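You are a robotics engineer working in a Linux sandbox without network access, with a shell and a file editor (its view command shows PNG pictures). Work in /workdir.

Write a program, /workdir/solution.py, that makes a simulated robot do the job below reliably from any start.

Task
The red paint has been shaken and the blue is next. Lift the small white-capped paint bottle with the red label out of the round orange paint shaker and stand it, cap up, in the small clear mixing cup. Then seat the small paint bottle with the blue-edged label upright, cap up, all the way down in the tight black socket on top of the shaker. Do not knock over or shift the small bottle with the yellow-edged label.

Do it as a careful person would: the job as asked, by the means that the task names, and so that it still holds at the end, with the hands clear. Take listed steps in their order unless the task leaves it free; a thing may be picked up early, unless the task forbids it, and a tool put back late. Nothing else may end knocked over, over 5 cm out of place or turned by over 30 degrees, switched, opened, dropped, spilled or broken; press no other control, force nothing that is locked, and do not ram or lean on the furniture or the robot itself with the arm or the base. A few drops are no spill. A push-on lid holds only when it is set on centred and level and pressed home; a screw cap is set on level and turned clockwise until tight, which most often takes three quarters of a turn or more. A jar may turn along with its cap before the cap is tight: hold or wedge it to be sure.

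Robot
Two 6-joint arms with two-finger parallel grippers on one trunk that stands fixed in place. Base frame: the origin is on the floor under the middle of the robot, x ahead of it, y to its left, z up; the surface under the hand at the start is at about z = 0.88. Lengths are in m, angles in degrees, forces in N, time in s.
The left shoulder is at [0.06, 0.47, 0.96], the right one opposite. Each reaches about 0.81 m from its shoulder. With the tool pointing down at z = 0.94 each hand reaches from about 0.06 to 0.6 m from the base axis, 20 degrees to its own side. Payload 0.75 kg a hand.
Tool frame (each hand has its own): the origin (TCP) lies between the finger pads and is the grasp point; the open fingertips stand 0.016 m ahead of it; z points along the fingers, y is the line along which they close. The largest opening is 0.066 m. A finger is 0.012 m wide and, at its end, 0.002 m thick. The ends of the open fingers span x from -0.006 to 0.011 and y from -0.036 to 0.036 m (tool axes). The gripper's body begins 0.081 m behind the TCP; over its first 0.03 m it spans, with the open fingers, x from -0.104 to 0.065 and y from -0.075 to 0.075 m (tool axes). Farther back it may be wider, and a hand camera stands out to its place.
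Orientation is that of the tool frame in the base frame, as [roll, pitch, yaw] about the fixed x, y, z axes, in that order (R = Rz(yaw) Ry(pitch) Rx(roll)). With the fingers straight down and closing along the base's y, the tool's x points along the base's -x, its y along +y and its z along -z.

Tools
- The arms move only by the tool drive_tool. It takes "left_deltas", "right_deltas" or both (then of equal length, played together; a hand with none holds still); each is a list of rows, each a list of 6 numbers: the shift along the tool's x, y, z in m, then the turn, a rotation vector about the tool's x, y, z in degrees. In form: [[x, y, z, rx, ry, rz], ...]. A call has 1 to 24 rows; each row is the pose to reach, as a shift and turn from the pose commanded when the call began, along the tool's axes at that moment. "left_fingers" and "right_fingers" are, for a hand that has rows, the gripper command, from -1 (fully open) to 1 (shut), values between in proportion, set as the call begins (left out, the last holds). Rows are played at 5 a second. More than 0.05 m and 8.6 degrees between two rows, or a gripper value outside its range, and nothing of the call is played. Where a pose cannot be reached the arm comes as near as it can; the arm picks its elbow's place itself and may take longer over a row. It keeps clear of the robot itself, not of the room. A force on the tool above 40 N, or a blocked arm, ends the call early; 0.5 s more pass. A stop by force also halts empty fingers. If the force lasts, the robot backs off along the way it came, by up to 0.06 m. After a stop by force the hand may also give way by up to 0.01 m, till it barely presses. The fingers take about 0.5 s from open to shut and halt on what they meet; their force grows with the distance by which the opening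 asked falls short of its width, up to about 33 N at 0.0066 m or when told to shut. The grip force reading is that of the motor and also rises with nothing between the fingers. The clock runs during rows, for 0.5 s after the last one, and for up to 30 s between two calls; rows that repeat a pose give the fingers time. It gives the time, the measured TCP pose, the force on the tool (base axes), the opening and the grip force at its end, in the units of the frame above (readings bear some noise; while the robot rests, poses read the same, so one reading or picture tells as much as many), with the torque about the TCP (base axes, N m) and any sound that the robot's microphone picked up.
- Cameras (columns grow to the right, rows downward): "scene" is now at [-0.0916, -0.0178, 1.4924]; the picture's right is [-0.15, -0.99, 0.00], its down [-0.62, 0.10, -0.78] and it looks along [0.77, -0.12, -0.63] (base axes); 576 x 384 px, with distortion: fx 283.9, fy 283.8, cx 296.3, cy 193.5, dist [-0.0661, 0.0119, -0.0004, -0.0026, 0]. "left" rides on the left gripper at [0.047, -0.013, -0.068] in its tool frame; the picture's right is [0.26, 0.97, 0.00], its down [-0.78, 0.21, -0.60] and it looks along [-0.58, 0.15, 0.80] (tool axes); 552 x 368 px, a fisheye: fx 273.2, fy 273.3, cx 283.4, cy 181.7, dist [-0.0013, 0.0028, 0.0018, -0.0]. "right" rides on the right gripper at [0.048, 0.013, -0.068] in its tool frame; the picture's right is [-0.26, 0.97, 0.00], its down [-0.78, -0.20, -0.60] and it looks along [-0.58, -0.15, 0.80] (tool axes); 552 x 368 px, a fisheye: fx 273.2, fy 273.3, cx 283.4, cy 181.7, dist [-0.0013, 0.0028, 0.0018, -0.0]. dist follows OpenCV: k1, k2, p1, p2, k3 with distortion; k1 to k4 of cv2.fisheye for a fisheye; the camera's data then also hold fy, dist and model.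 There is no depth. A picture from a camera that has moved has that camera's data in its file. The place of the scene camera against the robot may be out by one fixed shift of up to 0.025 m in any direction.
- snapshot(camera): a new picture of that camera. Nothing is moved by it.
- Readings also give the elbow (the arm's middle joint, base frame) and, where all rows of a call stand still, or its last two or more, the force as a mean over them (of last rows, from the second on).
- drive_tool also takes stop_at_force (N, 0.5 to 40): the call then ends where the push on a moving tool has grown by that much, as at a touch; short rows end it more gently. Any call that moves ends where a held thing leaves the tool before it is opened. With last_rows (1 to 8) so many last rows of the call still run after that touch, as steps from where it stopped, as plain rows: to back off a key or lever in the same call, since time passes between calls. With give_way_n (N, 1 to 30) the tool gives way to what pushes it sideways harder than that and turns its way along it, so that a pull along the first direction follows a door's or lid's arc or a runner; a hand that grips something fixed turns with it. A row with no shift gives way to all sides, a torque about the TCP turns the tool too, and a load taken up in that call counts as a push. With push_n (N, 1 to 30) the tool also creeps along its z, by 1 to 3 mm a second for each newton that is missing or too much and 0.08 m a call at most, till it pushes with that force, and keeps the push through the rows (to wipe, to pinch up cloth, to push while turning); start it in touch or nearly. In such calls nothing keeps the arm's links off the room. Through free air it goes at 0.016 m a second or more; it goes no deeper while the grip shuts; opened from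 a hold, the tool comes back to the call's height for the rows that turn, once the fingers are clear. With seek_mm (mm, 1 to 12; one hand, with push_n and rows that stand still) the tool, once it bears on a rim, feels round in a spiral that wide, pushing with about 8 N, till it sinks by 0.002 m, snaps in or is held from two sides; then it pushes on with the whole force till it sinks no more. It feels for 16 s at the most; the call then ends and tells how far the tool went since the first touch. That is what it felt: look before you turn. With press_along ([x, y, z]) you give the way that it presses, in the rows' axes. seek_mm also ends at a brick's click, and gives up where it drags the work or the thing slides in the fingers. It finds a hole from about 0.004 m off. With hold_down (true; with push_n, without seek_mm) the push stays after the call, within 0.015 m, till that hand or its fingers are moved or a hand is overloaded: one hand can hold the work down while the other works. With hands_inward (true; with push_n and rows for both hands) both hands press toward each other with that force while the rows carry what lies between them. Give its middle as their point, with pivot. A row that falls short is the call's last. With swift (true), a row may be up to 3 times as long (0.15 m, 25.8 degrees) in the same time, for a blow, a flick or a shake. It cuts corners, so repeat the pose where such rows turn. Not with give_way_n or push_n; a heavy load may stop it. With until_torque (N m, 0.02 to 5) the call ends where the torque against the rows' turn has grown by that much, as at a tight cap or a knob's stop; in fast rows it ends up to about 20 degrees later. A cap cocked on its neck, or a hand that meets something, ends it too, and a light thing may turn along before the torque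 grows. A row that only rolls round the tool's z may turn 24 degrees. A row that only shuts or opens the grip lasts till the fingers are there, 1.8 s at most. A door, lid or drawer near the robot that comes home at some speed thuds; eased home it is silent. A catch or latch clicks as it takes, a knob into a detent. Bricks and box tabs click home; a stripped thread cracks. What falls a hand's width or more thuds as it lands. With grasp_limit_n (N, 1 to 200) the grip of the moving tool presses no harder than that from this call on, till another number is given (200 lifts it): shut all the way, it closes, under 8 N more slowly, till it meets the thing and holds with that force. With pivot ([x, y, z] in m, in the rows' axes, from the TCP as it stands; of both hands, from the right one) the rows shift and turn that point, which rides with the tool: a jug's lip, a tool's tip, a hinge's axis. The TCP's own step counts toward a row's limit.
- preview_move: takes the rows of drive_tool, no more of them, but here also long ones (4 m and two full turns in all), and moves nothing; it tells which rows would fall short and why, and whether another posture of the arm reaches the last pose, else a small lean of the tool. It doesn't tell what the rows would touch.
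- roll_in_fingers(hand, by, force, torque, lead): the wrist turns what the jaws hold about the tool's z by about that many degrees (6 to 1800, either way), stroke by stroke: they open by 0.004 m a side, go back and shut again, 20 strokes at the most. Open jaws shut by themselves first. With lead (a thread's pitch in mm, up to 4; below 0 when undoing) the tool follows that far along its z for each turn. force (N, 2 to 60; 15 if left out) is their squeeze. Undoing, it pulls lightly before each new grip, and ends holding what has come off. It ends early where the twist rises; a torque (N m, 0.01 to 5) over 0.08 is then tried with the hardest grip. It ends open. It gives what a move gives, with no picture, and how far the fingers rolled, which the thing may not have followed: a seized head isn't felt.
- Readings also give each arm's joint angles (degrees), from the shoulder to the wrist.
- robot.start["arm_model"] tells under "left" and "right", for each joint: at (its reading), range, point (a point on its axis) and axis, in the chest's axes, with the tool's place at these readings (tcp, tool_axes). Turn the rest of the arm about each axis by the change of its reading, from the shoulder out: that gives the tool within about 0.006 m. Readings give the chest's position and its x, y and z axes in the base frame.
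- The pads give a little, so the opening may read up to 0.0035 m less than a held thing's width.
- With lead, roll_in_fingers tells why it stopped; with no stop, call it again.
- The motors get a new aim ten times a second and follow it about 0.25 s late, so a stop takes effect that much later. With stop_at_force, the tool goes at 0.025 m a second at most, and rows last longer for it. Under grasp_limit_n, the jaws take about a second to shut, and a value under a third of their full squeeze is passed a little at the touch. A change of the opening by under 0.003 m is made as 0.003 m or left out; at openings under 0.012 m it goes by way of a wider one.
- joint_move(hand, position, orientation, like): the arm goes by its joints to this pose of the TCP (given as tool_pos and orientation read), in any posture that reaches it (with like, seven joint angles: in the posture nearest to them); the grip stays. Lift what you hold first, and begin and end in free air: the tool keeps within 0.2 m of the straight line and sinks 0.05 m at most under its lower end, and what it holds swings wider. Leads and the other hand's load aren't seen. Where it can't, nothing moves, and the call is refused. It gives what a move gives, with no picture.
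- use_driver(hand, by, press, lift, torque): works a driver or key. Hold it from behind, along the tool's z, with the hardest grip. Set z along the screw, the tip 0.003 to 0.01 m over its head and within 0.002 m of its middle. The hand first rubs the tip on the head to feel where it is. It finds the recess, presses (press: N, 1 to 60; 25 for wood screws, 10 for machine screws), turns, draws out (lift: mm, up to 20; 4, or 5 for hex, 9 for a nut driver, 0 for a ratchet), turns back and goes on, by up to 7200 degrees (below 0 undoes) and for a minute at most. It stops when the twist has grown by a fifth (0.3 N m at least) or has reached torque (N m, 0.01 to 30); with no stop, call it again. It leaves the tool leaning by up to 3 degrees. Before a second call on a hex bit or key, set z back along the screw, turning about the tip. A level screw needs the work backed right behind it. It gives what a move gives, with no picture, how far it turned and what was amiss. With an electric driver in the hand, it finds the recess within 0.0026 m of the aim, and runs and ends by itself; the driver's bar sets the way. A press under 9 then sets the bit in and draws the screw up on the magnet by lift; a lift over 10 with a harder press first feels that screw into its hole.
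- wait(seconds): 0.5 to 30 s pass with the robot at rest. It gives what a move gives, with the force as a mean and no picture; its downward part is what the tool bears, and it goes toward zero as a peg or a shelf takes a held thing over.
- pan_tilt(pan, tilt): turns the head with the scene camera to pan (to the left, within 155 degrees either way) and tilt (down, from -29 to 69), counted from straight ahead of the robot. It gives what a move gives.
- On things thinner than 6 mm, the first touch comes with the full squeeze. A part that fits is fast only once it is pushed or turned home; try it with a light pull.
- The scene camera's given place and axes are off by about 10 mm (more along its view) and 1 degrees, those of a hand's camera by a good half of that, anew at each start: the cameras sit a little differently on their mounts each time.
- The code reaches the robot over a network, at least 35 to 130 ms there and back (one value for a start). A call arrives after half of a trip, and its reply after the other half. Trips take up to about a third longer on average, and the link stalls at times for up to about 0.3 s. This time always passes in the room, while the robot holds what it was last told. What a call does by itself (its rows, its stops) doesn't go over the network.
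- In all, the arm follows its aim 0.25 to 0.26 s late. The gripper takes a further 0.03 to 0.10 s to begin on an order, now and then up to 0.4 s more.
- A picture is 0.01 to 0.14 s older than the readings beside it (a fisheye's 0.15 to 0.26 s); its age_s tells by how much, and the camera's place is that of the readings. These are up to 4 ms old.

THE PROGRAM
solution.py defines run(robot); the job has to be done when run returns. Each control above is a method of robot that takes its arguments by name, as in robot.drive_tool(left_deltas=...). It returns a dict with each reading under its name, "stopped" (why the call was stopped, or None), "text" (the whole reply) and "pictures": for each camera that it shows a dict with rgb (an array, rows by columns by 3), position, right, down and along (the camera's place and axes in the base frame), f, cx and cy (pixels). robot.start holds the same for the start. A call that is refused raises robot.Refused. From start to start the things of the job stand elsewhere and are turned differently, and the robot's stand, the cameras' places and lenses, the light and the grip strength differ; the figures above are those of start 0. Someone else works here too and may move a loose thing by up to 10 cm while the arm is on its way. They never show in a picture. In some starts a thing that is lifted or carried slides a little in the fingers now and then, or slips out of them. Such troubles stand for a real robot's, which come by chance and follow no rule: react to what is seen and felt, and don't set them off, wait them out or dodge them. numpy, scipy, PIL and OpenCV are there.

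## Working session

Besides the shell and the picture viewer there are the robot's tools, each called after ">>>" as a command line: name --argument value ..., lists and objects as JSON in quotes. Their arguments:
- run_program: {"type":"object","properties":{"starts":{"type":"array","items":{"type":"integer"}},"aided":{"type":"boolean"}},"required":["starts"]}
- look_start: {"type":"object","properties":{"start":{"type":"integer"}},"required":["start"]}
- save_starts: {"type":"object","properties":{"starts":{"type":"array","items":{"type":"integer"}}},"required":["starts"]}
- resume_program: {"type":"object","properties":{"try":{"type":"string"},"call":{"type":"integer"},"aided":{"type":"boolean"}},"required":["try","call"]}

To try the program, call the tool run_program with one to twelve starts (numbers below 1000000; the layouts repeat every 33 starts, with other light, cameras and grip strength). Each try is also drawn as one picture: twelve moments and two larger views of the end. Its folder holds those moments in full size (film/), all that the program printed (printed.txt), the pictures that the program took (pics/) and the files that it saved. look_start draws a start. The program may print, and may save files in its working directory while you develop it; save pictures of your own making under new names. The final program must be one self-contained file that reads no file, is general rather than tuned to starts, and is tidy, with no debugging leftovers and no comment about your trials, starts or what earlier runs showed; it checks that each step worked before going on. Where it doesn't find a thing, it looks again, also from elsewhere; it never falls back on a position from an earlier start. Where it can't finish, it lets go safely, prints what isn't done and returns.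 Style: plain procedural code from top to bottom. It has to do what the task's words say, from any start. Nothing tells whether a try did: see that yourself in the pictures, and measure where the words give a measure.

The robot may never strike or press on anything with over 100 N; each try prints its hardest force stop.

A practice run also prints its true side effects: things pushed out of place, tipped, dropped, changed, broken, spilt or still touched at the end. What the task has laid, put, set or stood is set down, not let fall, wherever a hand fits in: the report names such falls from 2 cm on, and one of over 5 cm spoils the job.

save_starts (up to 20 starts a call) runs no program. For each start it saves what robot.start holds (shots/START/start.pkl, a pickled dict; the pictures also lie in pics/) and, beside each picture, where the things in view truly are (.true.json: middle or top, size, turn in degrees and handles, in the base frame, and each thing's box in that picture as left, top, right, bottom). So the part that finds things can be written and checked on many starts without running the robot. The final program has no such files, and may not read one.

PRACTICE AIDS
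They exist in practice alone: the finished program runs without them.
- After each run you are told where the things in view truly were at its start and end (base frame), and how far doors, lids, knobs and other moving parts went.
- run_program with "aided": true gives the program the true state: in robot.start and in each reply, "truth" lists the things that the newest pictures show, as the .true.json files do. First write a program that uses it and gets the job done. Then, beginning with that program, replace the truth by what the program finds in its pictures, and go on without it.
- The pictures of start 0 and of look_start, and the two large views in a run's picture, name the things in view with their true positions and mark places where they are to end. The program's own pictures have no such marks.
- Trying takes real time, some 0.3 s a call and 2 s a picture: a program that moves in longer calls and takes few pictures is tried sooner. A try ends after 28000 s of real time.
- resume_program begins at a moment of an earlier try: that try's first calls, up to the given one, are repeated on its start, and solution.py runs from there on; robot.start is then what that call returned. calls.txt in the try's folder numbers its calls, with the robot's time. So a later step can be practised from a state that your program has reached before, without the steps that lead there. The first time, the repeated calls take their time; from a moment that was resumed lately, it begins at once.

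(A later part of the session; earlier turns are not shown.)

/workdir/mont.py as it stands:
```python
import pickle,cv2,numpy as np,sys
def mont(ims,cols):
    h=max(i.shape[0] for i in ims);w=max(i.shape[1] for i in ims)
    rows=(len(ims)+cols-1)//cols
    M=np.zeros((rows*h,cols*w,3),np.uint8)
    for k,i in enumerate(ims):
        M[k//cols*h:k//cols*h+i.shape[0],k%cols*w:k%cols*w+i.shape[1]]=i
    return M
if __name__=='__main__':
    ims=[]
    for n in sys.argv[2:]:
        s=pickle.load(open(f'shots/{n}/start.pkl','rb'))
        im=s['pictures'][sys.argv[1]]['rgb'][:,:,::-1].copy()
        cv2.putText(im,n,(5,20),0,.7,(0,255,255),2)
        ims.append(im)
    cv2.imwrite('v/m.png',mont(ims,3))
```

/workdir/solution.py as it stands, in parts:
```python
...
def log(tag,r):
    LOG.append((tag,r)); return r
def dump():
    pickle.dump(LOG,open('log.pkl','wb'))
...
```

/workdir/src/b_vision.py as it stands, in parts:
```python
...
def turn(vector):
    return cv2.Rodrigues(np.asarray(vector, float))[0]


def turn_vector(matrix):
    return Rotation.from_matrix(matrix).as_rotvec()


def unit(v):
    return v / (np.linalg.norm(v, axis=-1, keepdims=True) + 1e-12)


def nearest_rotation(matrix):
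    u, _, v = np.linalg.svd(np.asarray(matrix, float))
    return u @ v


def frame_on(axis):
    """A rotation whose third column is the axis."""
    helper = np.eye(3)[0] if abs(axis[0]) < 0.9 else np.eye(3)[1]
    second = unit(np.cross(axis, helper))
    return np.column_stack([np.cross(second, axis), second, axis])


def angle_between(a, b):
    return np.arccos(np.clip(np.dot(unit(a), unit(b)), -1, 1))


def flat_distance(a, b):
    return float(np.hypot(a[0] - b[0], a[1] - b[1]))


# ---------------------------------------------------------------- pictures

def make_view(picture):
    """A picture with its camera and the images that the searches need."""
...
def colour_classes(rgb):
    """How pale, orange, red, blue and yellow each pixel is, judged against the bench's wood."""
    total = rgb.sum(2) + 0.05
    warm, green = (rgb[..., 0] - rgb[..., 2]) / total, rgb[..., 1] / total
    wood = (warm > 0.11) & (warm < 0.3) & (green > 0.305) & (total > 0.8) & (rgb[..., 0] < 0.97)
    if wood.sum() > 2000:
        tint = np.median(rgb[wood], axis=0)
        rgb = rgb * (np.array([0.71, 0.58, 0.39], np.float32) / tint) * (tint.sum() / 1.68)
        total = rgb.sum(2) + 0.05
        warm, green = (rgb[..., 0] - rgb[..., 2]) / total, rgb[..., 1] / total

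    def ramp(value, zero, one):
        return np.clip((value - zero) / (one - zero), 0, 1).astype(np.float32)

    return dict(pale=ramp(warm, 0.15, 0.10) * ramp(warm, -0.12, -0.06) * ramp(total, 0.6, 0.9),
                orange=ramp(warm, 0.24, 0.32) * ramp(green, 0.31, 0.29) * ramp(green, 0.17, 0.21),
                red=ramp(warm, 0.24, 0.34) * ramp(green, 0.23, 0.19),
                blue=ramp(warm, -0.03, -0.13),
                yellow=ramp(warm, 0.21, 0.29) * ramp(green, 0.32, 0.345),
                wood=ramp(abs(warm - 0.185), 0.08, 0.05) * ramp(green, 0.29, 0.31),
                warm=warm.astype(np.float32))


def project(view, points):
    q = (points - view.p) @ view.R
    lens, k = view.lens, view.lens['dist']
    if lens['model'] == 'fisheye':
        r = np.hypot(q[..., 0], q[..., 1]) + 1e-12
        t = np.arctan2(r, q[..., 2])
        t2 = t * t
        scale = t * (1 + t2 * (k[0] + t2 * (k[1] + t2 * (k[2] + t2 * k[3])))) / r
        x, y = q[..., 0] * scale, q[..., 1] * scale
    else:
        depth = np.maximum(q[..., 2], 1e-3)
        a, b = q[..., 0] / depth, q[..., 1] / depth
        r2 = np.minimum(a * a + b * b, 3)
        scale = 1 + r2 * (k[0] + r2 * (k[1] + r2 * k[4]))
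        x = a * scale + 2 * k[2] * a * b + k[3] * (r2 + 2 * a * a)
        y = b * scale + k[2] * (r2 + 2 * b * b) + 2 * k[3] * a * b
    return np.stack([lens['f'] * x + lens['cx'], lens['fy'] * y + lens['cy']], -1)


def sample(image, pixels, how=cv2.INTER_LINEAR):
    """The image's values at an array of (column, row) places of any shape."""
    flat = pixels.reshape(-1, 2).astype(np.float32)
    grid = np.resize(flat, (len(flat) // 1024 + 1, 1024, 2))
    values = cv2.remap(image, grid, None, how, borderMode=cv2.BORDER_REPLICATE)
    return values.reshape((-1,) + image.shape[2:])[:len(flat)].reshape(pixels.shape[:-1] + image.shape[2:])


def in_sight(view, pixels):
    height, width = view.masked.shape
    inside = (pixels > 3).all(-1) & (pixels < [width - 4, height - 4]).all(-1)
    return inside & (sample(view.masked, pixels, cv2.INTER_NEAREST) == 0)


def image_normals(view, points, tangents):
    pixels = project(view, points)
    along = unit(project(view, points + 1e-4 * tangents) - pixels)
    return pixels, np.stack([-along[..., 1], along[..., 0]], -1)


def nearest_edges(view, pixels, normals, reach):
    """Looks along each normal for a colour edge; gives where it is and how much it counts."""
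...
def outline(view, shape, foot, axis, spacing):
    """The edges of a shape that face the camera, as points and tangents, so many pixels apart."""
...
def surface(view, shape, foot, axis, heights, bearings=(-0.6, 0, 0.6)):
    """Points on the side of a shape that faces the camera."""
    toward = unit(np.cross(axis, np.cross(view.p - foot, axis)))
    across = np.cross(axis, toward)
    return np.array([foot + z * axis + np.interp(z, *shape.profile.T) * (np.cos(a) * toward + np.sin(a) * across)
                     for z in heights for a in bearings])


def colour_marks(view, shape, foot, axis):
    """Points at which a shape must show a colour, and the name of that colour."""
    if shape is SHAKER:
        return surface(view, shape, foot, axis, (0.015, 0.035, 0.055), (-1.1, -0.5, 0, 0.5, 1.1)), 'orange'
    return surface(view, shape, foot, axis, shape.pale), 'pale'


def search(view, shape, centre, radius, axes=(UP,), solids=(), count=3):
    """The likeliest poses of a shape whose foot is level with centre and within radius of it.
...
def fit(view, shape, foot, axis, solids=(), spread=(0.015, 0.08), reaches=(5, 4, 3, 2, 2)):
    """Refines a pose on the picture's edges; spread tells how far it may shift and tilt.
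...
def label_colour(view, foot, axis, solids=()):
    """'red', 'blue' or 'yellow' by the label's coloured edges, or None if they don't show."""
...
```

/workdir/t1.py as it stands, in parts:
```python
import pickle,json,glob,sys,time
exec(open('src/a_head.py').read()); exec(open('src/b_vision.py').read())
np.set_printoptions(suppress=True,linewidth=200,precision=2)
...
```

```bash
cd /workdir/src; python3 - <<'E'
s=open('b_vision.py').read()
s=s.replace("""    return surface(view, shape, foot, axis, shape.pale), 'pale'
""","""    if shape is CAN:
        return surface(view, shape, foot, axis, (0.02, 0.06, 0.10, 0.14, 0.16), (-0.9, 0, 0.9)), 'not wood'
    return surface(view, shape, foot, axis, shape.pale), 'pale'
""")
a=s.index("    return dict(pale="); b=s.index("def project")
s=s[:a]+"""    return {'pale': ramp(warm, 0.15, 0.10) * ramp(warm, -0.12, -0.06) * ramp(total, 0.6, 0.9),
            'orange': ramp(warm, 0.24, 0.32) * ramp(green, 0.31, 0.29) * ramp(green, 0.17, 0.21),
            'red': ramp(warm, 0.24, 0.34) * ramp(green, 0.23, 0.19),
            'blue': ramp(warm, -0.03, -0.13),
            'yellow': ramp(warm, 0.21, 0.29) * ramp(green, 0.32, 0.345),
            'not wood': 1 - ramp(abs(warm - 0.185), 0.09, 0.06) * ramp(green, 0.29, 0.31)}


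"""+s[b:]
open('b_vision.py','w').write(s)
E
cat > c_arm.py <<'E'
# ---------------------------------------------------------------- the arms

JOINTS = [0, 1, 3, 4, 5, 6]                             # the third reading is no joint
FRICTION = np.radians([0.13, 0.95, 0.33, 0.3, 0.35, 0.35])      # how far each joint trails its aim
OPEN = 0.066


def make_arm(start, hand, first):
    """An arm's model and state; its calibration takes the estimate's entries from first on."""
    model, chest = start['arm_model'][hand], np.array(start['chest position'])
    arm = SimpleNamespace(
        hand=hand, zero=np.radians(model['at'])[JOINTS], limits=np.radians(model['range'])[JOINTS].T,
        axes=unit(np.array(model['axis'], float)[JOINTS]), points=np.array(model['point'])[JOINTS] + chest,
        tcp=np.array(model['tcp']) + chest, tool=nearest_rotation(np.transpose(model['tool_axes'])),
        offsets=slice(first, first + 6), camera_turn=slice(first + 6, first + 9),
        lag=np.array([FRICTION, -FRICTION]), camera=None, mount=None, held=None)
    arm.shoulder = arm.points[1]
    take_readings(arm, start)
    arm.aim, arm.last_look = read_pose(start, hand), arm.q
    return arm


def forward(arm, q):
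    """The tool's position and rotation at these joint angles, and the Jacobian."""
    rotation, shift, axes, points = np.eye(3), np.zeros(3), [], []
    for axis, point, angle in zip(arm.axes, arm.points, q - arm.zero):
        axes.append(rotation @ axis)
        points.append(rotation @ point + shift)
        rotation = rotation @ turn(axis * angle)
        shift = points[-1] - rotation @ point
    tcp, axes = rotation @ arm.tcp + shift, np.array(axes)
    return tcp, rotation @ arm.tool, np.vstack([np.cross(axes, tcp - np.array(points)).T, axes.T])


def inverse(arm, p, R, q):
    """The joint angles near q that come closest to a pose, and whether they reach it."""
    scale = np.array([1, 1, 1, 0.2, 0.2, 0.2])
    for _ in range(25):
        tcp, tool, jacobian = forward(arm, q)
        miss, jacobian = np.r_[p - tcp, turn_vector(R @ tool.T)] * scale, jacobian * scale[:, None]
        if miss @ miss < 1e-10:
            break
        step = np.linalg.solve(jacobian.T @ jacobian + (1e-7 + 0.05 * miss @ miss) * np.eye(6), jacobian.T @ miss)
        q = np.clip(q + step * min(1, 0.4 / abs(step).max()), *arm.limits)
    return q, miss @ miss < 1e-7


def read_pose(reply, hand):
    rotation = Rotation.from_euler('xyz', reply[hand + '_orientation'], degrees=True)
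    return np.array(reply[hand + '_tool_pos'], float), rotation.as_matrix()


def take_readings(arm, reply):
    rough = np.radians(reply[arm.hand + '_joint angles'])[JOINTS]
    arm.q = inverse(arm, *read_pose(reply, arm.hand), rough)[0]
    arm.gap = reply[arm.hand + '_finger_gap']


def true_joints(w, arm):
    return arm.q + w.x[arm.offsets]


def tool_pose(w, arm):
    """Where the tool truly is, by the readings and the calibration."""
    return forward(arm, true_joints(w, arm))[:2]


def tool_rotation(heading, pitch):
    """The tool pointing along a heading, pitched down, with its fingers closing level."""
    z = np.array([np.cos(heading) * np.cos(pitch), np.sin(heading) * np.cos(pitch), -np.sin(pitch)])
    y = np.array([-np.sin(heading), np.cos(heading), 0.0])
    return np.column_stack([np.cross(y, z), y, z])


def heading_to(arm, point):
    return np.arctan2(point[1] - arm.shoulder[1], point[0] - arm.shoulder[0])


def between(a, b, step, turn_step=0.1):
    """Evenly spaced poses that lead from pose a to pose b."""
    shift, twist = b[0] - a[0], turn_vector(b[1] @ a[1].T)
    count = int(max(np.linalg.norm(shift) / step, np.linalg.norm(twist) / turn_step)) + 1
    return [(a[0] + shift * k / count, turn(twist * k / count) @ a[1]) for k in range(1, count + 1)]


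def send(w, arm, aims, **options):
    """Plays a list of commanded poses; gives why it was stopped, or None."""
    origin, axes = arm.aim
    rows = [np.r_[(p - origin) @ axes, np.degrees(turn_vector(axes.T @ R))].tolist() for p, R in aims]
    reply = w.robot.drive_tool(**{arm.hand + '_deltas': rows}, **options)
    take_readings(arm, reply)
    arm.aim = read_pose(reply, arm.hand) if reply['stopped'] else aims[-1]
    return reply['stopped']


def follow(w, arm, poses, touching=False):
    """Leads the tool through true poses, aiming each joint ahead by what its friction takes.

    Gives why it was stopped, or None.
    """
    begin = q = arm.q
    middle, half = arm.lag.mean(0), (arm.lag[0] - arm.lag[1]) / 2
    aims, sense = [arm.aim], np.zeros(6)
    for p, R in poses:
        goal = inverse(arm, p, R, q + w.x[arm.offsets])[0] - w.x[arm.offsets]
        moving = abs(goal - q) > np.radians(0.06)
        sense = np.where(moving, np.sign(goal - q), sense)
        q = goal
        command = q - middle + half * sense
        aims += between(aims[-1], forward(arm, command)[:2], 0.048, 0.14)
    aims = aims[1:] + [aims[-1]]
    for first in range(0, len(aims), 24):
        stopped = send(w, arm, aims[first:first + 24])
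        if stopped:
            return stopped
    if not touching:
        for j in np.flatnonzero((sense != 0) & (abs(q - begin) > np.radians(0.15))):
            side = int(sense[j] > 0)
            arm.lag[side, j] += 0.5 * np.clip(arm.q[j] - command[j] - arm.lag[side, j], -0.02, 0.02)
    return None


def move(w, arm, p, R, step=0.03, touching=False):
    return follow(w, arm, between(tool_pose(w, arm), (p, R), step), touching)


def relax(w, arm, **options):
    """Takes the strain off the joints, so that the tool stays where it is."""
    rest = forward(arm, arm.q - arm.lag.mean(0))[:2]
    return send(w, arm, between(arm.aim, rest, 0.048, 0.14) + [rest], **options)


def set_fingers(w, arm, gap):
    relax(w, arm, **{arm.hand + '_fingers': float(np.clip(1 - 2 * gap / OPEN, -1, 1))})


def settle(w, arm, p, R, point=np.zeros(3), within=0.0008, tries=6):
    """Moves until a point that rides with the tool is where this pose puts it; gives the miss."""
    for _ in range(tries):
        here, axes = tool_pose(w, arm)
        miss = (p + R @ point - here - axes @ point) * [1, 1, 0.5]
        if np.linalg.norm(miss) < within and np.linalg.norm(turn_vector(R @ axes.T)) < 0.02:
            break
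        move(w, arm, p, R, 0.012)
    here, axes = tool_pose(w, arm)
    return p + R @ point - here - axes @ point


E
cat > d_estimate.py <<'E'
# ---------------------------------------------------------------- the estimate
# One Kalman filter holds each arm's joint offsets and camera turn, and where the things stand.

def make_world(robot):
    arms = {hand: make_arm(robot.start, hand, 9 * i) for i, hand in enumerate(('right', 'left'))}
    spread = np.radians([1.0, 1.2, 1.5, 2.5, 2.5, 2.5, 0.5, 0.5, 0.5] * 2)
    return SimpleNamespace(robot=robot, arms=arms, things={}, x=np.zeros(18), P=np.diag(spread ** 2))


def put(w, name, shape, foot, spread):
    """Enters an upright thing at a place, forgetting where it was before."""
    if name not in w.things:
        w.things[name] = SimpleNamespace(shape=shape, index=slice(len(w.x), len(w.x) + 2))
        w.x, w.P = np.pad(w.x, (0, 2)), np.pad(w.P, (0, 2))
    thing = w.things[name]
    thing.z, thing.axis, thing.known = foot[2], UP, True
    w.x[thing.index] = foot[:2]
    w.P[thing.index, :] = w.P[:, thing.index] = 0
    w.P[thing.index, thing.index] = spread ** 2 * np.eye(2)


def place_of(w, name):
    return np.r_[w.x[w.things[name].index], w.things[name].z]


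def solids_but(w, *names):
    """The known things as (shape, foot, axis), without those named."""
    return [(thing.shape, place_of(w, name), thing.axis)
            for name, thing in w.things.items() if thing.known and name not in names]


def camera_pose(arm, x):
    p, R = forward(arm, arm.q + x[arm.offsets])[:2]
    R = R @ turn(x[arm.camera_turn])
    return p + R @ arm.mount[0], R @ arm.mount[1]


def finger_edges(gap, camera_y):
    """Points along both fingers' visible edges, with tangents that have the finger on one side."""
    points, tangents = [], []
    for side in (-1, 1):
        for k, (a, b) in enumerate((FINGER_EDGES + [0, gap / 2, 0]) * [1, side, 1]):
            if k == 0 or gap / 2 - side * camera_y > 0.008:
                count = 6 if k == 1 else 14
                points.append(np.linspace(a, b, count + 2)[1:-1])
                tangents.append(np.tile(unit(b - a) * side * (1 if k else -1) * (-1 if k == 0 else 1), (count, 1)))
    return np.vstack(points), np.vstack(tangents)


def find_mount(arm, view):
    """Where the camera truly sits on the hand, from the open fingers; None if they aren't clear."""
    nominal_p, nominal_R = view.p, view.R = arm.camera
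    points, tangents = finger_edges(arm.gap, nominal_p[1])
    normals = image_normals(view, points, tangents)[1]
    light = np.log(cv2.GaussianBlur(view.opponent[..., 0], (0, 0), 1.5) + 10)
    ticks = np.arange(-21, 22, 1.5) / 1000
    shifts = np.stack(np.meshgrid(ticks, ticks, ticks), -1).reshape(-1, 3)
    pixels = project(view, points - shifts[:, None])
    contrast = sample(light, pixels + 4 * normals) - sample(light, pixels - 4 * normals)
    x = np.r_[shifts[np.clip(contrast, -0.5, 0.5).mean(1).argmax()], 0, 0, 0]
    prior = np.diag(1 / np.repeat([0.01, 0.01], 3) ** 2)

    def misses(x):
        view.p, view.R = nominal_p + x[:3], turn(x[3:]) @ nominal_R
        return ((project(view, points) - edges) * normals).sum(1)

    view.p = nominal_p + x[:3]
    for reach in (7, 5, 3, 2):
        pixels, normals = image_normals(view, points, tangents)
        edges, strength = nearest_edges(view, pixels, normals, reach)
        for _ in range(3):
            jacobian = np.column_stack([(misses(x + 1e-5 * e) - misses(x)) / 1e-5 for e in np.eye(6)])
            miss = misses(x)
            weight = strength / (1 + (3 * miss / reach) ** 2)
            x = x - np.linalg.solve(jacobian.T @ (jacobian * weight[:, None]) + prior,
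                                    jacobian.T @ (weight * miss) + prior @ x)
        miss = misses(x)
    return (view.p, view.R) if np.mean((abs(miss) < 0.8) & (strength > 0.5)) > 0.75 else None


def mask_fingers(w, arm, view):
    p, R = tool_pose(w, arm)
    tips = FINGER_EDGES.reshape(-1, 3)
    roots = np.array([(0.022, 0.034, -0.05), (0.022, 0, -0.05), (-0.026, 0.004, -0.05), (-0.026, 0.034, -0.05)])
    for side in (-1, 1):
        corners = (np.vstack([tips, roots]) + [0, arm.gap / 2, 0]) * [1, side, 1]
        hull = cv2.convexHull(project(view, corners @ R.T + p).astype(np.int32))
        cv2.fillConvexPoly(view.masked, hull, 1)
    view.masked = cv2.dilate(view.masked, np.ones((7, 7), np.uint8))


def hand_view(w, arm):
    """A picture from the resting hand, with the camera where the estimate has it."""
    relax(w, arm)
    picture = w.robot.snapshot(camera=arm.hand)['pictures'][arm.hand]
    view = make_view(picture)
    if arm.camera is None:
        p, R = forward(arm, arm.q)[:2]
        arm.camera = (view.p - p) @ R, R.T @ view.R
    if arm.mount is None:
        arm.mount = find_mount(arm, view)
        if arm.mount is None:
            return None
    travel = abs(arm.q - arm.last_look)
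    w.P[arm.offsets, arm.offsets] += np.diag((np.radians(0.03) + 0.006 * travel + 0.003 * travel.max()) ** 2)
    arm.last_look = arm.q
    view.arm = arm
    view.p, view.R = camera_pose(arm, w.x)
    mask_fingers(w, arm, view)
    return view


def absorb(w, view, name, seen):
    """Corrects the estimate by a fit of an upright thing; False if the two can't be squared."""
    arm, thing, tilts = view.arm, w.things[name], frame_on(seen.axis)[:, :2]
    middle = seen.foot + 0.04 * seen.axis
    sight, distance = unit(middle - view.p), np.linalg.norm(middle - view.p)
    noise = 0.5 * seen.covariance + np.diag([(0.0002 + 0.002 * distance) ** 2] * 3 + [0.008 ** 2] * 2)
    noise[:3, :3] += np.outer(sight, sight) * (0.012 * distance) ** 2

    def surprise(x):
        p, R = camera_pose(arm, x)
        back = view.R @ R.T
        expected = back @ (np.r_[x[thing.index], thing.z + 0.04] - p) + view.p
        return np.r_[middle - expected, np.cross(back @ UP, seen.axis) @ tilts]

    x = w.x.copy()
    for _ in range(3):
        now, H = surprise(x), np.zeros((5, len(x)))
        for i in np.r_[arm.offsets, arm.camera_turn, thing.index]:
            H[:, i] = (now - surprise(x + 1e-5 * np.eye(len(x))[i])) / 1e-5
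        innovation, S = now + H @ (x - w.x), H @ w.P @ H.T + noise
        gain = w.P @ H.T @ np.linalg.inv(S)
        x = w.x + gain @ innovation
    chi = innovation @ np.linalg.solve(S, innovation)
    note('absorb', name, 'chi %.1f q %.2f seen %.2f d %.2f' % (chi, seen.quality, seen.seen, distance), (innovation * [1e3, 1e3, 1e3, 57, 57]).round(1))  # DEBUG
    if chi > 25:
        return False
    w.x, w.P = x, w.P - gain @ S @ gain.T
    view.p, view.R = camera_pose(arm, x)
    return True


def held_solids(w, arm):
    if arm.held is None:
        return []
    p, R = tool_pose(w, arm)
    return [(BOTTLE, p + R @ arm.held.foot, R @ arm.held.axis)]


def locate(w, view, name, radius=0.0):
    """Finds an upright thing in a hand's picture, near its known place or within radius of it."""
    thing, expected = w.things[name], place_of(w, name)
    doubt = np.sqrt(w.P[thing.index, thing.index].trace())
    doubt += 0.3 * np.sqrt(w.P[view.arm.offsets, view.arm.offsets].trace()) * np.linalg.norm(expected - view.p)
    near = float(np.clip(doubt, 0.008, 0.06))
    solids = solids_but(w, name) + held_solids(w, view.arm)
    for reach in [near] + [radius] * (radius > near):
        others = solids if reach == near else [s for s in solids if s[0] is not CUP]
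        for score, foot, axis in search(view, thing.shape, expected, reach, solids=others):
            seen = fit(view, thing.shape, foot, axis, others) if score > 0.3 else None
            note('cand', name, 'score %.2f' % score, foot.round(3), seen and round(seen.quality, 2), seen and thing.shape is BOTTLE and label_colour(view, seen.foot, seen.axis, others))  # DEBUG
            if seen is None or seen.quality < 0.6:
                continue
            far = flat_distance(seen.foot, expected) > near + 0.005
            if thing.shape is BOTTLE:
                colour = label_colour(view, seen.foot, seen.axis, others)
                if colour != name and (colour or far):
                    continue
            if absorb(w, view, name, seen):
                return True
            before = w.x.copy(), w.P.copy()
            put(w, name, thing.shape, np.r_[seen.foot[:2], thing.z], 0.03)
            if seen.quality > 0.7 and seen.seen > 0.5 and absorb(w, view, name, seen):
                return True
            w.x, w.P = before
    return False


def look(w, arm, wanted=None):
    """Takes a picture and updates all things in it; gives the view and the names of those found.

    The wanted thing is also looked for as far off as someone may have moved it.
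    """
    view = hand_view(w, arm)
    if view is None:
        return None, []
    names = sorted((n for n, thing in w.things.items() if thing.known and thing.axis is UP), key=lambda n: n != 'shaker')
    found = [n for n in names if locate(w, view, n, 0.13 if n == wanted else 0.0)]
    debug_view(w, view, found)  # DEBUG
    return view, found


def scene_view(w, pan=0.0, tilt=42.0):
    """A picture from the head; once the shaker is known, it tells the camera's shift."""
    w.robot.pan_tilt(pan=pan, tilt=tilt)
    w.robot.wait(seconds=0.5)
    view = make_view(w.robot.snapshot(camera='scene')['pictures']['scene'])
    if 'shaker' in w.things:
        for score, foot, _ in search(view, SHAKER, place_of(w, 'shaker'), 0.07, count=1):
            if score > 0.45:
                view.p = view.p + place_of(w, 'shaker') - foot
    return view


E
cat > z_debug.py <<'E'
import pickle, time
LOG = []
def note(*a):
    LOG.append(' '.join(str(x) for x in a))
def say(*a):
    note(*a); print(*a)
NV = [0]
TRUTH = [None]
def truth(w, *names):
    return [(t['name'][6:], t['centre'], t.get('tilt', t.get('now'))) for t in (TRUTH[0] or []) if t['name'] in names]
def debug_view(w, view, found):
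    NV[0] += 1
    im = cv2.resize(view.lens['rgb'][:, :, ::-1], None, fx=2, fy=2, interpolation=cv2.INTER_CUBIC)
    for shape, foot, axis in solids_but(w) + (held_solids(w, view.arm) if hasattr(view, 'arm') else []):
        uv = project(view, outline(view, shape, foot, axis, 3)[0])
        for u in uv[in_sight(view, uv)]:
            cv2.circle(im, tuple((((u + .5) * 2 - .5) * 16).astype(int).tolist()), 12, (0, 255, 0), -1, cv2.LINE_AA, 4)
    cv2.putText(im, '%d %s' % (NV[0], ','.join(found)), (10, 720), 0, .9, (0, 255, 255), 2)
    cv2.imwrite('dbg_%03d.jpg' % NV[0], im)
    note('VIEW', NV[0], found, 'off', np.degrees(w.x[view.arm.offsets]).round(1) if hasattr(view, 'arm') else '')
class Spy:
    def __init__(self, robot):
        self.r = robot; self.start = robot.start; self.Refused = robot.Refused; self.calls = []
    def __getattr__(self, n):
        def f(**kw):
            r = getattr(self.r, n)(**kw)
            self.calls.append((n, kw, r))
            if 'truth' in r: TRUTH[0] = r['truth']
            extra = [l for l in r['text'].split('\n') if not l.startswith(('time', 'left', 'right', 'chest', 'head', 'taken'))]
            if extra or r['stopped']: say('CALL', len(self.calls), n, r.get('time'), r['stopped'], [e[:200] for e in extra])
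            return r
        return f
_run = run
def run(robot):
    spy = Spy(robot)
    np.set_printoptions(suppress=True, linewidth=200)
    try:
        _run(spy)
    finally:
        open('notes.txt', 'w').write('\n'.join(LOG))
        pickle.dump((robot.start, spy.calls), open('calls.pkl', 'wb'))
E
cat > e_test.py <<'E'
def measure_held(w, arm, view):
    p, R = tool_pose(w, arm)
    seen = fit(view, BOTTLE, p + R @ arm.held.foot, R @ arm.held.axis, spread=(0.005, 0.08), reaches=(10, 7, 5, 3, 2, 2))
    if seen:
        say('held', (arm.held.foot * 1e3).round(1), ((seen.foot - p) @ R * 1e3).round(1), (seen.axis @ R).round(3), 'q %.2f' % seen.quality, 'world', seen.foot.round(4), np.degrees(seen.axis[:2]).round(1), truth(w, 'paint bottle'))
        arm.held.foot, arm.held.axis = (seen.foot - p) @ R, seen.axis @ R

def pick(w, arm, name, pitch, dh=0):
    R = tool_rotation(heading_to(arm, place_of(w, name)) + dh, pitch)
    def goal(): return place_of(w, name) + 0.066 * UP - 0.002 * R[:, 0]
    move(w, arm, goal() - 0.09 * R[:, 2], R); look(w, arm, name)
    set_fingers(w, arm, 0.044)
    move(w, arm, goal() - 0.04 * R[:, 2], R); look(w, arm, name)
    move(w, arm, goal(), R, 0.01); look(w, arm, name)
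    say('miss', (settle(w, arm, goal(), R) * 1e3).round(1))
    p0, R0 = tool_pose(w, arm); foot = place_of(w, name)
    set_fingers(w, arm, 0); relax(w, arm)
    p, R = tool_pose(w, arm)
    say('gap', arm.gap, 'shifted', ((p - p0) * 1e3).round(1))
    arm.held = SimpleNamespace(foot=(foot - p0) @ R0, axis=UP @ R0); w.things[name].known = False
    measure_held(w, arm, look(w, arm)[0])
    for dz in (.005, .01, .02):
        move(w, arm, p + dz * UP, R, .005, True); say('lift', dz, ((tool_pose(w, arm)[0] - p) * 1e3).round(1), w.robot.calls[-1][2]['right_contact_force'])
    measure_held(w, arm, look(w, arm)[0])

def carry_pose(arm, foot, heading):
    pitch = np.arcsin(-arm.held.axis[2]); R = tool_rotation(heading, pitch)
    a = R @ arm.held.axis; R = turn(unit(np.cross(a, UP)) * angle_between(a, UP)) @ R
    return foot - R @ arm.held.foot, R

def run(robot):
    w = make_world(robot); arm = w.arms['right']
    p, R = arm.aim
    robot.joint_move(hand='right', position=p.tolist(), orientation=robot.start['right_orientation'], like=robot.start['right_joint angles'])
    view = scene_view(w)
    S = search(view, SHAKER, np.array([.5, 0, BENCH]), .4)[0][1]; put(w, 'shaker', SHAKER, S, .03)
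    put(w, 'cup', CUP, search(view, CUP, S + [-.1, .1, 0], .3, solids=solids_but(w))[0][1], .03)
    R = tool_rotation(heading_to(arm, S), np.radians(80))
    move(w, arm, np.r_[S[:2], 1.1] - .17 * unit(R[:, 2] * [1, 1, 0]), R); look(w, arm)
    S = place_of(w, 'shaker')
    put(w, 'red', BOTTLE, np.r_[S[:2], SEAT], .005); put(w, 'blue', BOTTLE, S + [-.115, 0, 0], .01); put(w, 'yellow', BOTTLE, S + [-.115, -.06, 0], .01)
    put(w, 'can', CAN, S + [-.03, .155, 0], .01)
    look(w, arm)
    pick(w, arm, 'red', np.radians(58))
    C = place_of(w, 'cup')
    move(w, arm, *carry_pose(arm, np.r_[S[0] - .06, S[1] - .0, .975], heading_to(arm, S)))
    measure_held(w, arm, look(w, arm)[0])
    move(w, arm, *carry_pose(arm, np.r_[C[0] - .03, C[1] - .04, .975], heading_to(arm, C)))
    measure_held(w, arm, look(w, arm, 'cup')[0]); C = place_of(w, 'cup')
    move(w, arm, *carry_pose(arm, np.r_[C[:2], .94], heading_to(arm, C)))
    measure_held(w, arm, look(w, arm, 'cup')[0]); C = place_of(w, 'cup')
    say('miss', settle(w, arm, *carry_pose(arm, np.r_[C[:2], .94], heading_to(arm, C)), arm.held.foot) * 1e3)
    for z in (.895, .887, .883, .880):
        move(w, arm, *carry_pose(arm, np.r_[C[:2], z], heading_to(arm, C)), .008, True); say('down', z, held_solids(w, arm)[0][1].round(4), robot.calls[-1][2]['right_contact_force'])
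    measure_held(w, arm, look(w, arm)[0])
    set_fingers(w, arm, .04); arm.held = None
    p, R = tool_pose(w, arm); move(w, arm, p - .07 * R[:, 2], R, .015); look(w, arm)
    move(w, arm, p - .07 * R[:, 2] + .03 * UP, R)
    pick(w, arm, 'blue', np.radians(58), -.3)
    S = place_of(w, 'shaker'); B = held_solids(w, arm)[0][1]; h = heading_to(arm, S)
    move(w, arm, *carry_pose(arm, np.r_[B[:2], .97], h)); measure_held(w, arm, look(w, arm)[0])
    move(w, arm, *carry_pose(arm, np.r_[S[0] - .03, S[1], .97], h)); measure_held(w, arm, look(w, arm)[0])
    for k in range(2):
        S = place_of(w, 'shaker')
        say('miss', settle(w, arm, *carry_pose(arm, np.r_[S[:2], .966], h), arm.held.foot) * 1e3); measure_held(w, arm, look(w, arm)[0])
    S = place_of(w, 'shaker'); say('shaker', S.round(4))
    for z in (.960, .955, .951, .948, .945):
        move(w, arm, *carry_pose(arm, np.r_[S[:2], z], h), .004, True); say('down', z, held_solids(w, arm)[0][1].round(4), robot.calls[-1][2]['right_contact_force'])
    measure_held(w, arm, look(w, arm)[0])
    set_fingers(w, arm, .04); arm.held = None; put(w, 'blue', BOTTLE, np.r_[S[:2], SEAT], .005)
    p, R = tool_pose(w, arm); move(w, arm, p - .06 * R[:, 2], R, .015); look(w, arm)
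    say(truth(w, 'paint bottle', 'paint shaker cup'))
E
cd ..; cat src/{a_head,b_vision,c_arm,d_estimate,e_test,z_debug}.py > solution.py; python3 - <<'E'
import pickle
exec(open('/workdir/solution.py').read())
for n in (0,3,7):
    s=pickle.load(open(f'/workdir/shots/{n}/start.pkl','rb'))
    for h in('right','left'):
        arm=make_arm(s,h,0); v=make_view(s['pictures'][h]); p,R=forward(arm,arm.q)[:2]; arm.camera=(v.p-p)@R,R.T@v.R
        m=find_mount(arm,v); print(n,h,m and ((m[0]-arm.camera[0])*1e3).round(1))
E
```

```text
0 right [ 9.7  3.3 -0.3]
0 left [ 8.   1.7 -2.6]
3 right [-8.7 -1.   2.4]
3 left [-5.8 -2.9  2.4]
7 right [-4.5  3.1  0.5]
7 left [-2.6  0.3 -1.6]
```

```bash
cd /workdir; sed -i 's/ \* side \* (1 if k else -1) \* (-1 if k == 0 else 1), (count, 1)/ * side, (count, 1)/' src/d_estimate.py; cat src/{a_head,b_vision,c_arm,d_estimate,e_test,z_debug}.py > solution.py
```

```text
(no output)
```

>>> run_program --starts '[0]' --aided true

```text
start 0: the program ran to its end; ended at 115 s after 108 calls; force stops 0; side effects: none; picture: runs/005_start0/film.png
truly, at the start (base frame, m): paint bottle middle [0.48, -0.15, 0.988], turned 90.0 degrees; funnel cup top [0.346, -0.013, 0.884], turned -171.0 degrees; paint bottle middle [0.365, -0.15, 0.917], turned -90.0 degrees; vortex cup top [0.48, -0.15, 0.951], turned -90.0 degrees; paint bottle middle [0.365, -0.21, 0.917], turned -90.0 degrees; paint bottle cap middle [0.365, -0.21, 0.946], turned -90.0 degrees; paint bottle cap middle [0.365, -0.15, 0.946], turned -90.0 degrees; paint bottle cap middle [0.48, -0.15, 1.017], turned 90.0 degrees; soap mould pattern middle [0.39, -0.3, 0.891], turned -90.0 degrees; paint shaker cup middle [0.48, -0.15, 0.952], slid to -0.0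 (shut 0.0, open 0.004); vacuum former power switch middle [0.431, -0.43, 0.93], turned to -9.0 degrees (shut -9.0, open 9.0); spray booth power switch middle [0.412, 0.205, 1.242], turned to -9.0 degrees (shut -9.0, open 9.0); paint shaker middle [0.48, -0.15, 0.911], turned -90.0 degrees; red paint can nozzle middle [0.45, 0.005, 1.07], slid to -0.0 (shut 0.0, open 0.003); desk sign blank middle [0.54, 0.4, 0.954], turned -90.0 degrees; vacuum former frame middle [0.525, -0.52, 0.999], slid to -0.0 (shut 0.0, open 0.195)
truly, at the end (base frame, m): paint bottle middle [0.347, -0.013, 0.921], turned 110.0 degrees; funnel cup top [0.346, -0.013, 0.884], turned -171.0 degrees; paint bottle middle [0.483, -0.148, 0.989], turned -95.0 degrees; vortex cup top [0.48, -0.15, 0.951], turned -90.0 degrees; paint bottle middle [0.365, -0.21, 0.917], turned -90.0 degrees; paint bottle cap middle [0.487, -0.146, 1.018], turned -95.0 degrees; paint shaker cup middle [0.48, -0.15, 0.952], slid to -0.0 (shut 0.0, open 0.004); red paint can nozzle middle [0.45, 0.005, 1.07], slid to -0.0 (shut 0.0, open 0.003); paint shaker middle [0.48, -0.15, 0.911], turned -90.0 degrees; paint bottle cap middle [0.365, -0.21, 0.946], turned -90.0 degrees; red paint can middle [0.45, 0.005, 0.97], turned -90.0 degrees; paint bottle cap middle [0.347, -0.013, 0.95], turned 110.0 degrees; soap mould pattern middle [0.39, -0.3, 0.891], turned -90.0 degrees; primer can nozzle middle [0.45, 0.09, 1.07], slid to -0.0 (shut 0.0, open 0.003); mixing cup middle [0.346, -0.013, 0.905], turned -171.0 degrees; primer can middle [0.45, 0.09, 0.97], turned -90.0 degrees
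truly, parts that move: paint shaker cup slides from 0 (shut) to 4 (open) mm: -0 at the start, -0 to 4 on the way, -0 at the end; vacuum former power switch turns from -9 (shut) to 9 (open) degrees: -9 at the start, -9 to -9 on the way, -9 at the end; spray booth power switch turns from -9 (shut) to 9 (open) degrees: -9 at the start, -9 to -9 on the way, -9 at the end; red paint can nozzle slides from 0 (shut) to 3 (open) mm: -0 at the start, -0 to -0 on the way, -0 at the end; vacuum former frame slides from 0 (shut) to 195 (open) mm: -0 at the start, -0 to -0 on the way, -0 at the end; primer can nozzle slides from 0 (shut) to 3 (open) mm: -0 at the start, -0 to -0 on the way, -0 at the end; paint shaker drive slides from -3 (shut) to 3 (open) mm: 0 at the start, 0 to 0 on the way, 0 at the end
.86 world [ 0.3592 -0.0187  0.8843] [ 0.3 -0.2] [('bottle', [0.348, -0.012, 0.921], 2), ('bottle', [0.365, -0.15, 0.917], 0), ('bottle', [0.365, -0.21, 0.917], 0)]
miss [ 0.2 -0.1  0.3]
gap 0.0156 shifted [1.5 0.5 1.9]
held [36.7 -0.4 55.9] [36.   1.2 57. ] [-0.433 -0.004 -0.901] q 0.69 world [ 0.3777 -0.153   0.8818] [-5.7 -3.6] [('bottle', [0.347, -0.013, 0.921], 0), ('bottle', [0.363, -0.149, 0.918], 4), ('bottle', [0.365, -0.21, 0.917], 0)]
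lift 0.005 [-0.3 -0.8  2.9] [0.8, 0.4, -10.0]
lift 0.01 [ 0.1 -0.6  8.2] [0.8, 0.8, -8.7]
lift 0.02 [-0.1 -0.8 18.3] [1.3, 0.8, -8.1]
held [36.   1.2 57. ] [35.9  1.  56.8] [-0.431 -0.    -0.903] q 0.68 world [ 0.3779 -0.1531  0.9003] [-6.  -3.3] [('bottle', [0.347, -0.013, 0.921], 0), ('bottle', [0.364, -0.149, 0.936], 3), ('bottle', [0.365, -0.21, 0.917], 0)]
held [35.9  1.  56.8] [36.   0.7 56.8] [-0.428  0.009 -0.904] q 0.67 world [ 0.3778 -0.1536  0.9688] [-0.6  0.4] [('bottle', [0.347, -0.013, 0.921], 0), ('bottle', [0.366, -0.147, 1.006], 8), ('bottle', [0.365, -0.21, 0.917], 0)]
held [36.   0.7 56.8] [36.2  0.5 56.7] [-0.435  0.012 -0.9  ] q 0.67 world [ 0.46  -0.157  0.969] [0.3 0.2] [('bottle', [0.347, -0.013, 0.921], 0), ('bottle', [0.449, -0.149, 1.008], 8), ('bottle', [0.365, -0.21, 0.917], 0)]
miss [0.19857596 0.09843278 1.15719649]
held [36.2  0.5 56.7] [36.2  0.4 56.7] [-0.432  0.015 -0.902] q 0.65 world [ 0.4909 -0.1584  0.9639] [-0.3  0.2] [('bottle', [0.347, -0.013, 0.921], 0), ('bottle', [0.479, -0.149, 1.003], 8), ('bottle', [0.365, -0.21, 0.917], 0)]
miss [-0.47503943 -0.00279928 -1.04548543]
held [36.2  0.4 56.7] [36.3  0.4 56.4] [-0.437  0.013 -0.899] q 0.63 world [ 0.4903 -0.1581  0.9673] [0.1 0.2] [('bottle', [0.347, -0.013, 0.921], 0), ('bottle', [0.478, -0.149, 1.006], 8), ('bottle', [0.365, -0.21, 0.917], 0)]
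shaker [ 0.4894 -0.1583  0.88  ]
down 0.96 [ 0.49   -0.1586  0.9582] [12.0, 9.2, 2.9]
down 0.955 [ 0.4905 -0.1582  0.9552] [14.5, 9.9, 5.5]
down 0.951 [ 0.492  -0.1577  0.9533] [8.8, 8.0, 7.4]
down 0.948 [ 0.4929 -0.1572  0.9512] [9.4, 8.8, 7.9]
down 0.945 [ 0.4939 -0.1559  0.9508] [1.5, -2.0, 6.0]
held [36.3  0.4 56.4] [37.6  0.4 55.6] [-0.465 -0.003 -0.885] q 0.65 world [ 0.4937 -0.1564  0.9515] [ 0.8 -0.6] [('bottle', [0.347, -0.013, 0.921], 0), ('bottle', [0.482, -0.148, 0.992], 8), ('bottle', [0.365, -0.21, 0.917], 0)]
[('bottle', [0.347, -0.013, 0.921], 0), ('bottle', [0.483, -0.148, 0.989], 8), ('bottle', [0.365, -0.21, 0.917], 0), ('shaker cup', [0.48, -0.15, 0.952], -0.0)]
```

```bash
cd /workdir; cat > dv.py <<'E'
import sys,cv2
from mont import mont
run=sys.argv[1]; box=[int(x) for x in sys.argv[2].split(',')]; cols=int(sys.argv[3]); ims=[]
for n in sys.argv[4:]:
    im=cv2.imread(f'runs/{run}/dbg_{int(n):03d}.jpg')[box[1]:box[3],box[0]:box[2]]
    if len(box)>4: im=cv2.resize(im,None,fx=box[4]/100,fy=box[4]/100,interpolation=cv2.INTER_AREA)
    im=im.copy(); cv2.putText(im,n,(4,18),0,.6,(0,255,255),2); ims.append(im)
cv2.imwrite('v/m.png',mont(ims,cols))
E
head -22 runs/005_start0/printed.txt | cut -c1-215 | sed "s/, ('bottle', \[0.365, -0.*//"; grep -E "VIEW|absorb" runs/005_start0/notes.txt | head -34; python3 dv.py 005_start0 380,0,760,440 4 5 7 9 10 14 15 17 20
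```

```text
miss [0.5 0.6 2.4]
gap 0.0156 shifted [-0.3  0.  -0.5]
held [34.6  0.2 54.6] [32.5 -0.4 57.5] [-0.482  0.013 -0.876] q 0.76 world [ 0.4893 -0.1579  0.9486] [-2.7 -0.9] [('bottle', [0.48, -0.15, 0.988], 0)
lift 0.005 [-1.5 -1.6  0.3] [2.0, 2.1, -10.0]
lift 0.01 [-2.  -1.8  4.6] [3.0, 2.1, -7.0]
lift 0.02 [-2.  -1.9 14.7] [0.8, -0.1, -7.4]
held [32.5 -0.4 57.5] [31.1 -0.3 58.9] [-0.466  0.012 -0.885] q 0.92 world [ 0.4873 -0.1597  0.9627] [-2.7 -1. ] [('bottle', [0.478, -0.152, 1.002], 2)
held [31.1 -0.3 58.9] [30.8 -0.3 58.9] [-0.459  0.015 -0.888] q 0.81 world [ 0.4298 -0.1585  0.9768] [-0.6  0.1] [('bottle', [0.419, -0.152, 1.013], 2)
held [30.8 -0.3 58.9] [30.6 -0.5 59. ] [-0.455  0.017 -0.89 ] q 0.89 world [ 0.3258 -0.0638  0.9695] [0.3 0. ] [('bottle', [0.315, -0.058, 1.004], 3)
held [30.6 -0.5 59. ] [30.6 -0.5 59.1] [-0.456  0.017 -0.89 ] q 0.87 world [ 0.3585 -0.0216  0.9372] [0.1 0.1] [('bottle', [0.347, -0.015, 0.975], 2)
miss [ 0.74909789 -0.02221754 -0.29579953]
down 0.895 [ 0.3566 -0.0198  0.893 ] [-0.8, 2.2, 4.7]
down 0.887 [ 0.3568 -0.0202  0.8851] [0.2, 2.3, 6.0]
down 0.883 [ 0.358  -0.0204  0.8835] [4.5, 8.9, 4.8]
down 0.88 [ 0.3587 -0.0186  0.8829] [0.3, 1.5, 9.2]
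held [30.6 -0.5 59.1] [30.8 -0.5 59.4] [-0.468  0.016 -0.884] q 0.86 world [ 0.3592 -0.0187  0.8843] [ 0.3 -0.2] [('bottle', [0.348, -0.012, 0.921], 2)
miss [ 0.2 -0.1  0.3]
gap 0.0156 shifted [1.5 0.5 1.9]
held [36.7 -0.4 55.9] [36.   1.2 57. ] [-0.433 -0.004 -0.901] q 0.69 world [ 0.3777 -0.153   0.8818] [-5.7 -3.6] [('bottle', [0.347, -0.013, 0.921], 0), ('bottle', [0.363, -0.149, 0.918], 4)
lift 0.005 [-0.3 -0.8  2.9] [0.8, 0.4, -10.0]
lift 0.01 [ 0.1 -0.6  8.2] [0.8, 0.8, -8.7]
lift 0.02 [-0.1 -0.8 18.3] [1.3, 0.8, -8.1]
absorb shaker chi 1.3 q 0.94 seen 0.92 d 0.32 [-13.9   6.7  -1.1   0.6   2.4]
absorb cup chi 5.1 q 0.92 seen 1.00 d 0.35 [ 5.7  1.2  1.   1.6 -1.6]
VIEW 1 ['shaker', 'cup'] off [ 0.   0.1 -0.  -1.8 -0.3 -0.3]
absorb shaker chi 1.9 q 1.00 seen 0.85 d 0.32 [ 0.   0.2 -0.1 -0.8  1. ]
absorb cup chi 4.4 q 0.91 seen 1.00 d 0.35 [-0.2  0.5  0.2  1.1 -1.4]
absorb red chi 4.1 q 0.92 seen 0.84 d 0.27 [-5.  -3.   3.8  0.9 -2. ]
absorb blue chi 0.9 q 0.81 seen 1.00 d 0.27 [-1.6  1.8  2.2  0.6 -0.2]
absorb yellow chi 7.3 q 0.80 seen 1.00 d 0.24 [-3.6  1.   5.7  1.  -1.4]
VIEW 2 ['shaker', 'cup', 'red', 'blue', 'yellow'] off [-0.1  0.5 -0.4 -1.8 -0.1 -0.3]
absorb shaker chi 22.2 q 0.75 seen 0.45 d 0.24 [ 8.8  9.1 -1.9 -0.1  0.9]
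absorb red chi 23.3 q 0.88 seen 0.92 d 0.18 [-6.4 -2.8 -1.   0.4 -1.5]
absorb can chi 4.8 q 0.99 seen 0.99 d 0.30 [-2.1 -2.8  5.6 -0.   0.6]
VIEW 3 ['shaker', 'red', 'can'] off [-0.5  0.7 -0.5 -1.7  0.3 -1.3]
absorb shaker chi 40.4 q 0.60 seen 0.46 d 0.20 [ 6.9  4.4  0.6 -0.8  2.2]
absorb red chi 10.3 q 0.85 seen 0.92 d 0.14 [ 0.3  1.5 -1.7 -1.3  1.2]
absorb can chi 8.2 q 0.97 seen 0.99 d 0.26 [-1.3 -4.1  5.9  0.1  0.2]
VIEW 4 ['red', 'can'] off [-0.5  0.7 -0.4 -1.7  0.1 -1.5]
absorb shaker chi 38.3 q 0.62 seen 0.41 d 0.15 [ 2.6  1.8  1.5 -2.   4.6]
absorb can chi 5.7 q 0.97 seen 0.85 d 0.23 [-2.1 -3.3  3.9 -0.3  0.4]
VIEW 5 ['can'] off [-0.6  1.  -0.7 -1.6  0.1 -1.6]
absorb shaker chi 67.8 q 0.61 seen 0.45 d 0.16 [ 6.3  2.6  2.7 -1.7  3.6]
absorb can chi 2.1 q 0.97 seen 0.91 d 0.23 [-0.4 -3.1  2.6  0.1  0.2]
VIEW 6 ['can'] off [-0.5  1.1 -0.7 -1.7  0.2 -1.7]
absorb can chi 1.5 q 0.95 seen 0.96 d 0.24 [-0.7 -3.   1.8 -0.2  0.3]
VIEW 7 ['can'] off [-0.5  1.1 -0.8 -1.7  0.2 -1.7]
absorb shaker chi 12.4 q 0.98 seen 0.72 d 0.21 [-3.  -1.7 -4.1 -0.9  0.7]
absorb cup chi 1.3 q 0.98 seen 0.51 d 0.24 [ 0.1  0.6 -1.5 -0.4 -0.3]
absorb can chi 32.0 q 0.99 seen 0.95 d 0.27 [ 1.  -2.1  8.1 -0.2 -0.2]
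absorb can chi 13.8 q 0.99 seen 0.95 d 0.27 [-0.2  0.1  8.1 -0.2 -0.2]
VIEW 8 ['shaker', 'cup', 'can'] off [-0.5  1.2 -1.2 -1.9  0.1 -1.7]
absorb shaker chi 3.5 q 0.99 seen 0.92 d 0.27 [ 1.1  2.3 -1.3 -0.4  0.6]
absorb cup chi 2.2 q 0.85 seen 0.56 d 0.21 [ 1.1  2.7 -1.5 -0.3 -0.2]
absorb blue chi 9.5 q 0.93 seen 0.74 d 0.19 [-0.2  1.3  2.7 -1.  -1.6]
absorb can chi 15.6 q 0.77 seen 0.42 d 0.27 [-5.  -7.3  1.1 -0.6  0.5]
```

View /workdir/v/m.png

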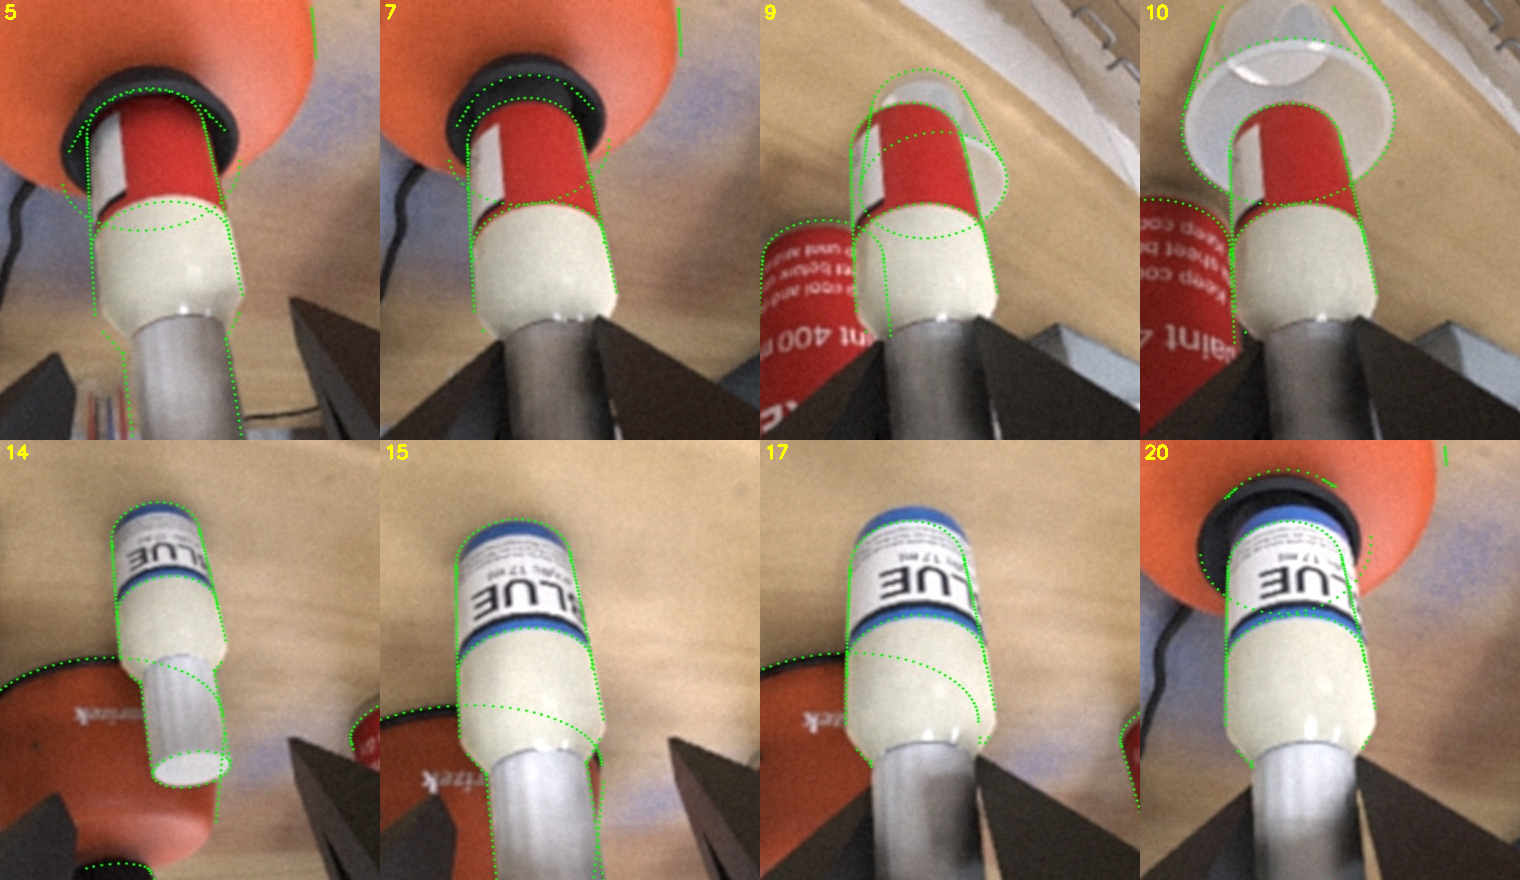

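```bash
cd /workdir; python3 - <<'E'
import pickle,cv2
from mont import mont
s,C=pickle.load(open('runs/005_start0/calls.pkl','rb'))
P=[r['pictures']['right']['rgb'] for n,k,r in C if n=='snapshot' and 'right' in r['pictures']]
import numpy as np
ims=[]
for i,(x,y) in ((6,(215,10)),(7,(365,40)),(18,(255,35))):
    a=P[i]; m=(a.astype(int).sum(2)<150).astype(np.float32); o=((a[...,0]>170)&(a[...,2]<110)&(a[...,1]<125)).astype(np.float32)
    sc=cv2.blur(m,(25,25))*cv2.blur(o,(61,61)); sc[200:]=0; y,x=np.unravel_index(sc.argmax(),sc.shape); y=max(y,45)
    ims.append(cv2.resize((255*(a[y-45:y+45,x-50:x+50,::-1]/255)**.55).astype(np.uint8),None,fx=5,fy=5,interpolation=cv2.INTER_CUBIC))
cv2.imwrite('v/m.png',mont(ims,3))
E
```

```text
(no output)
```

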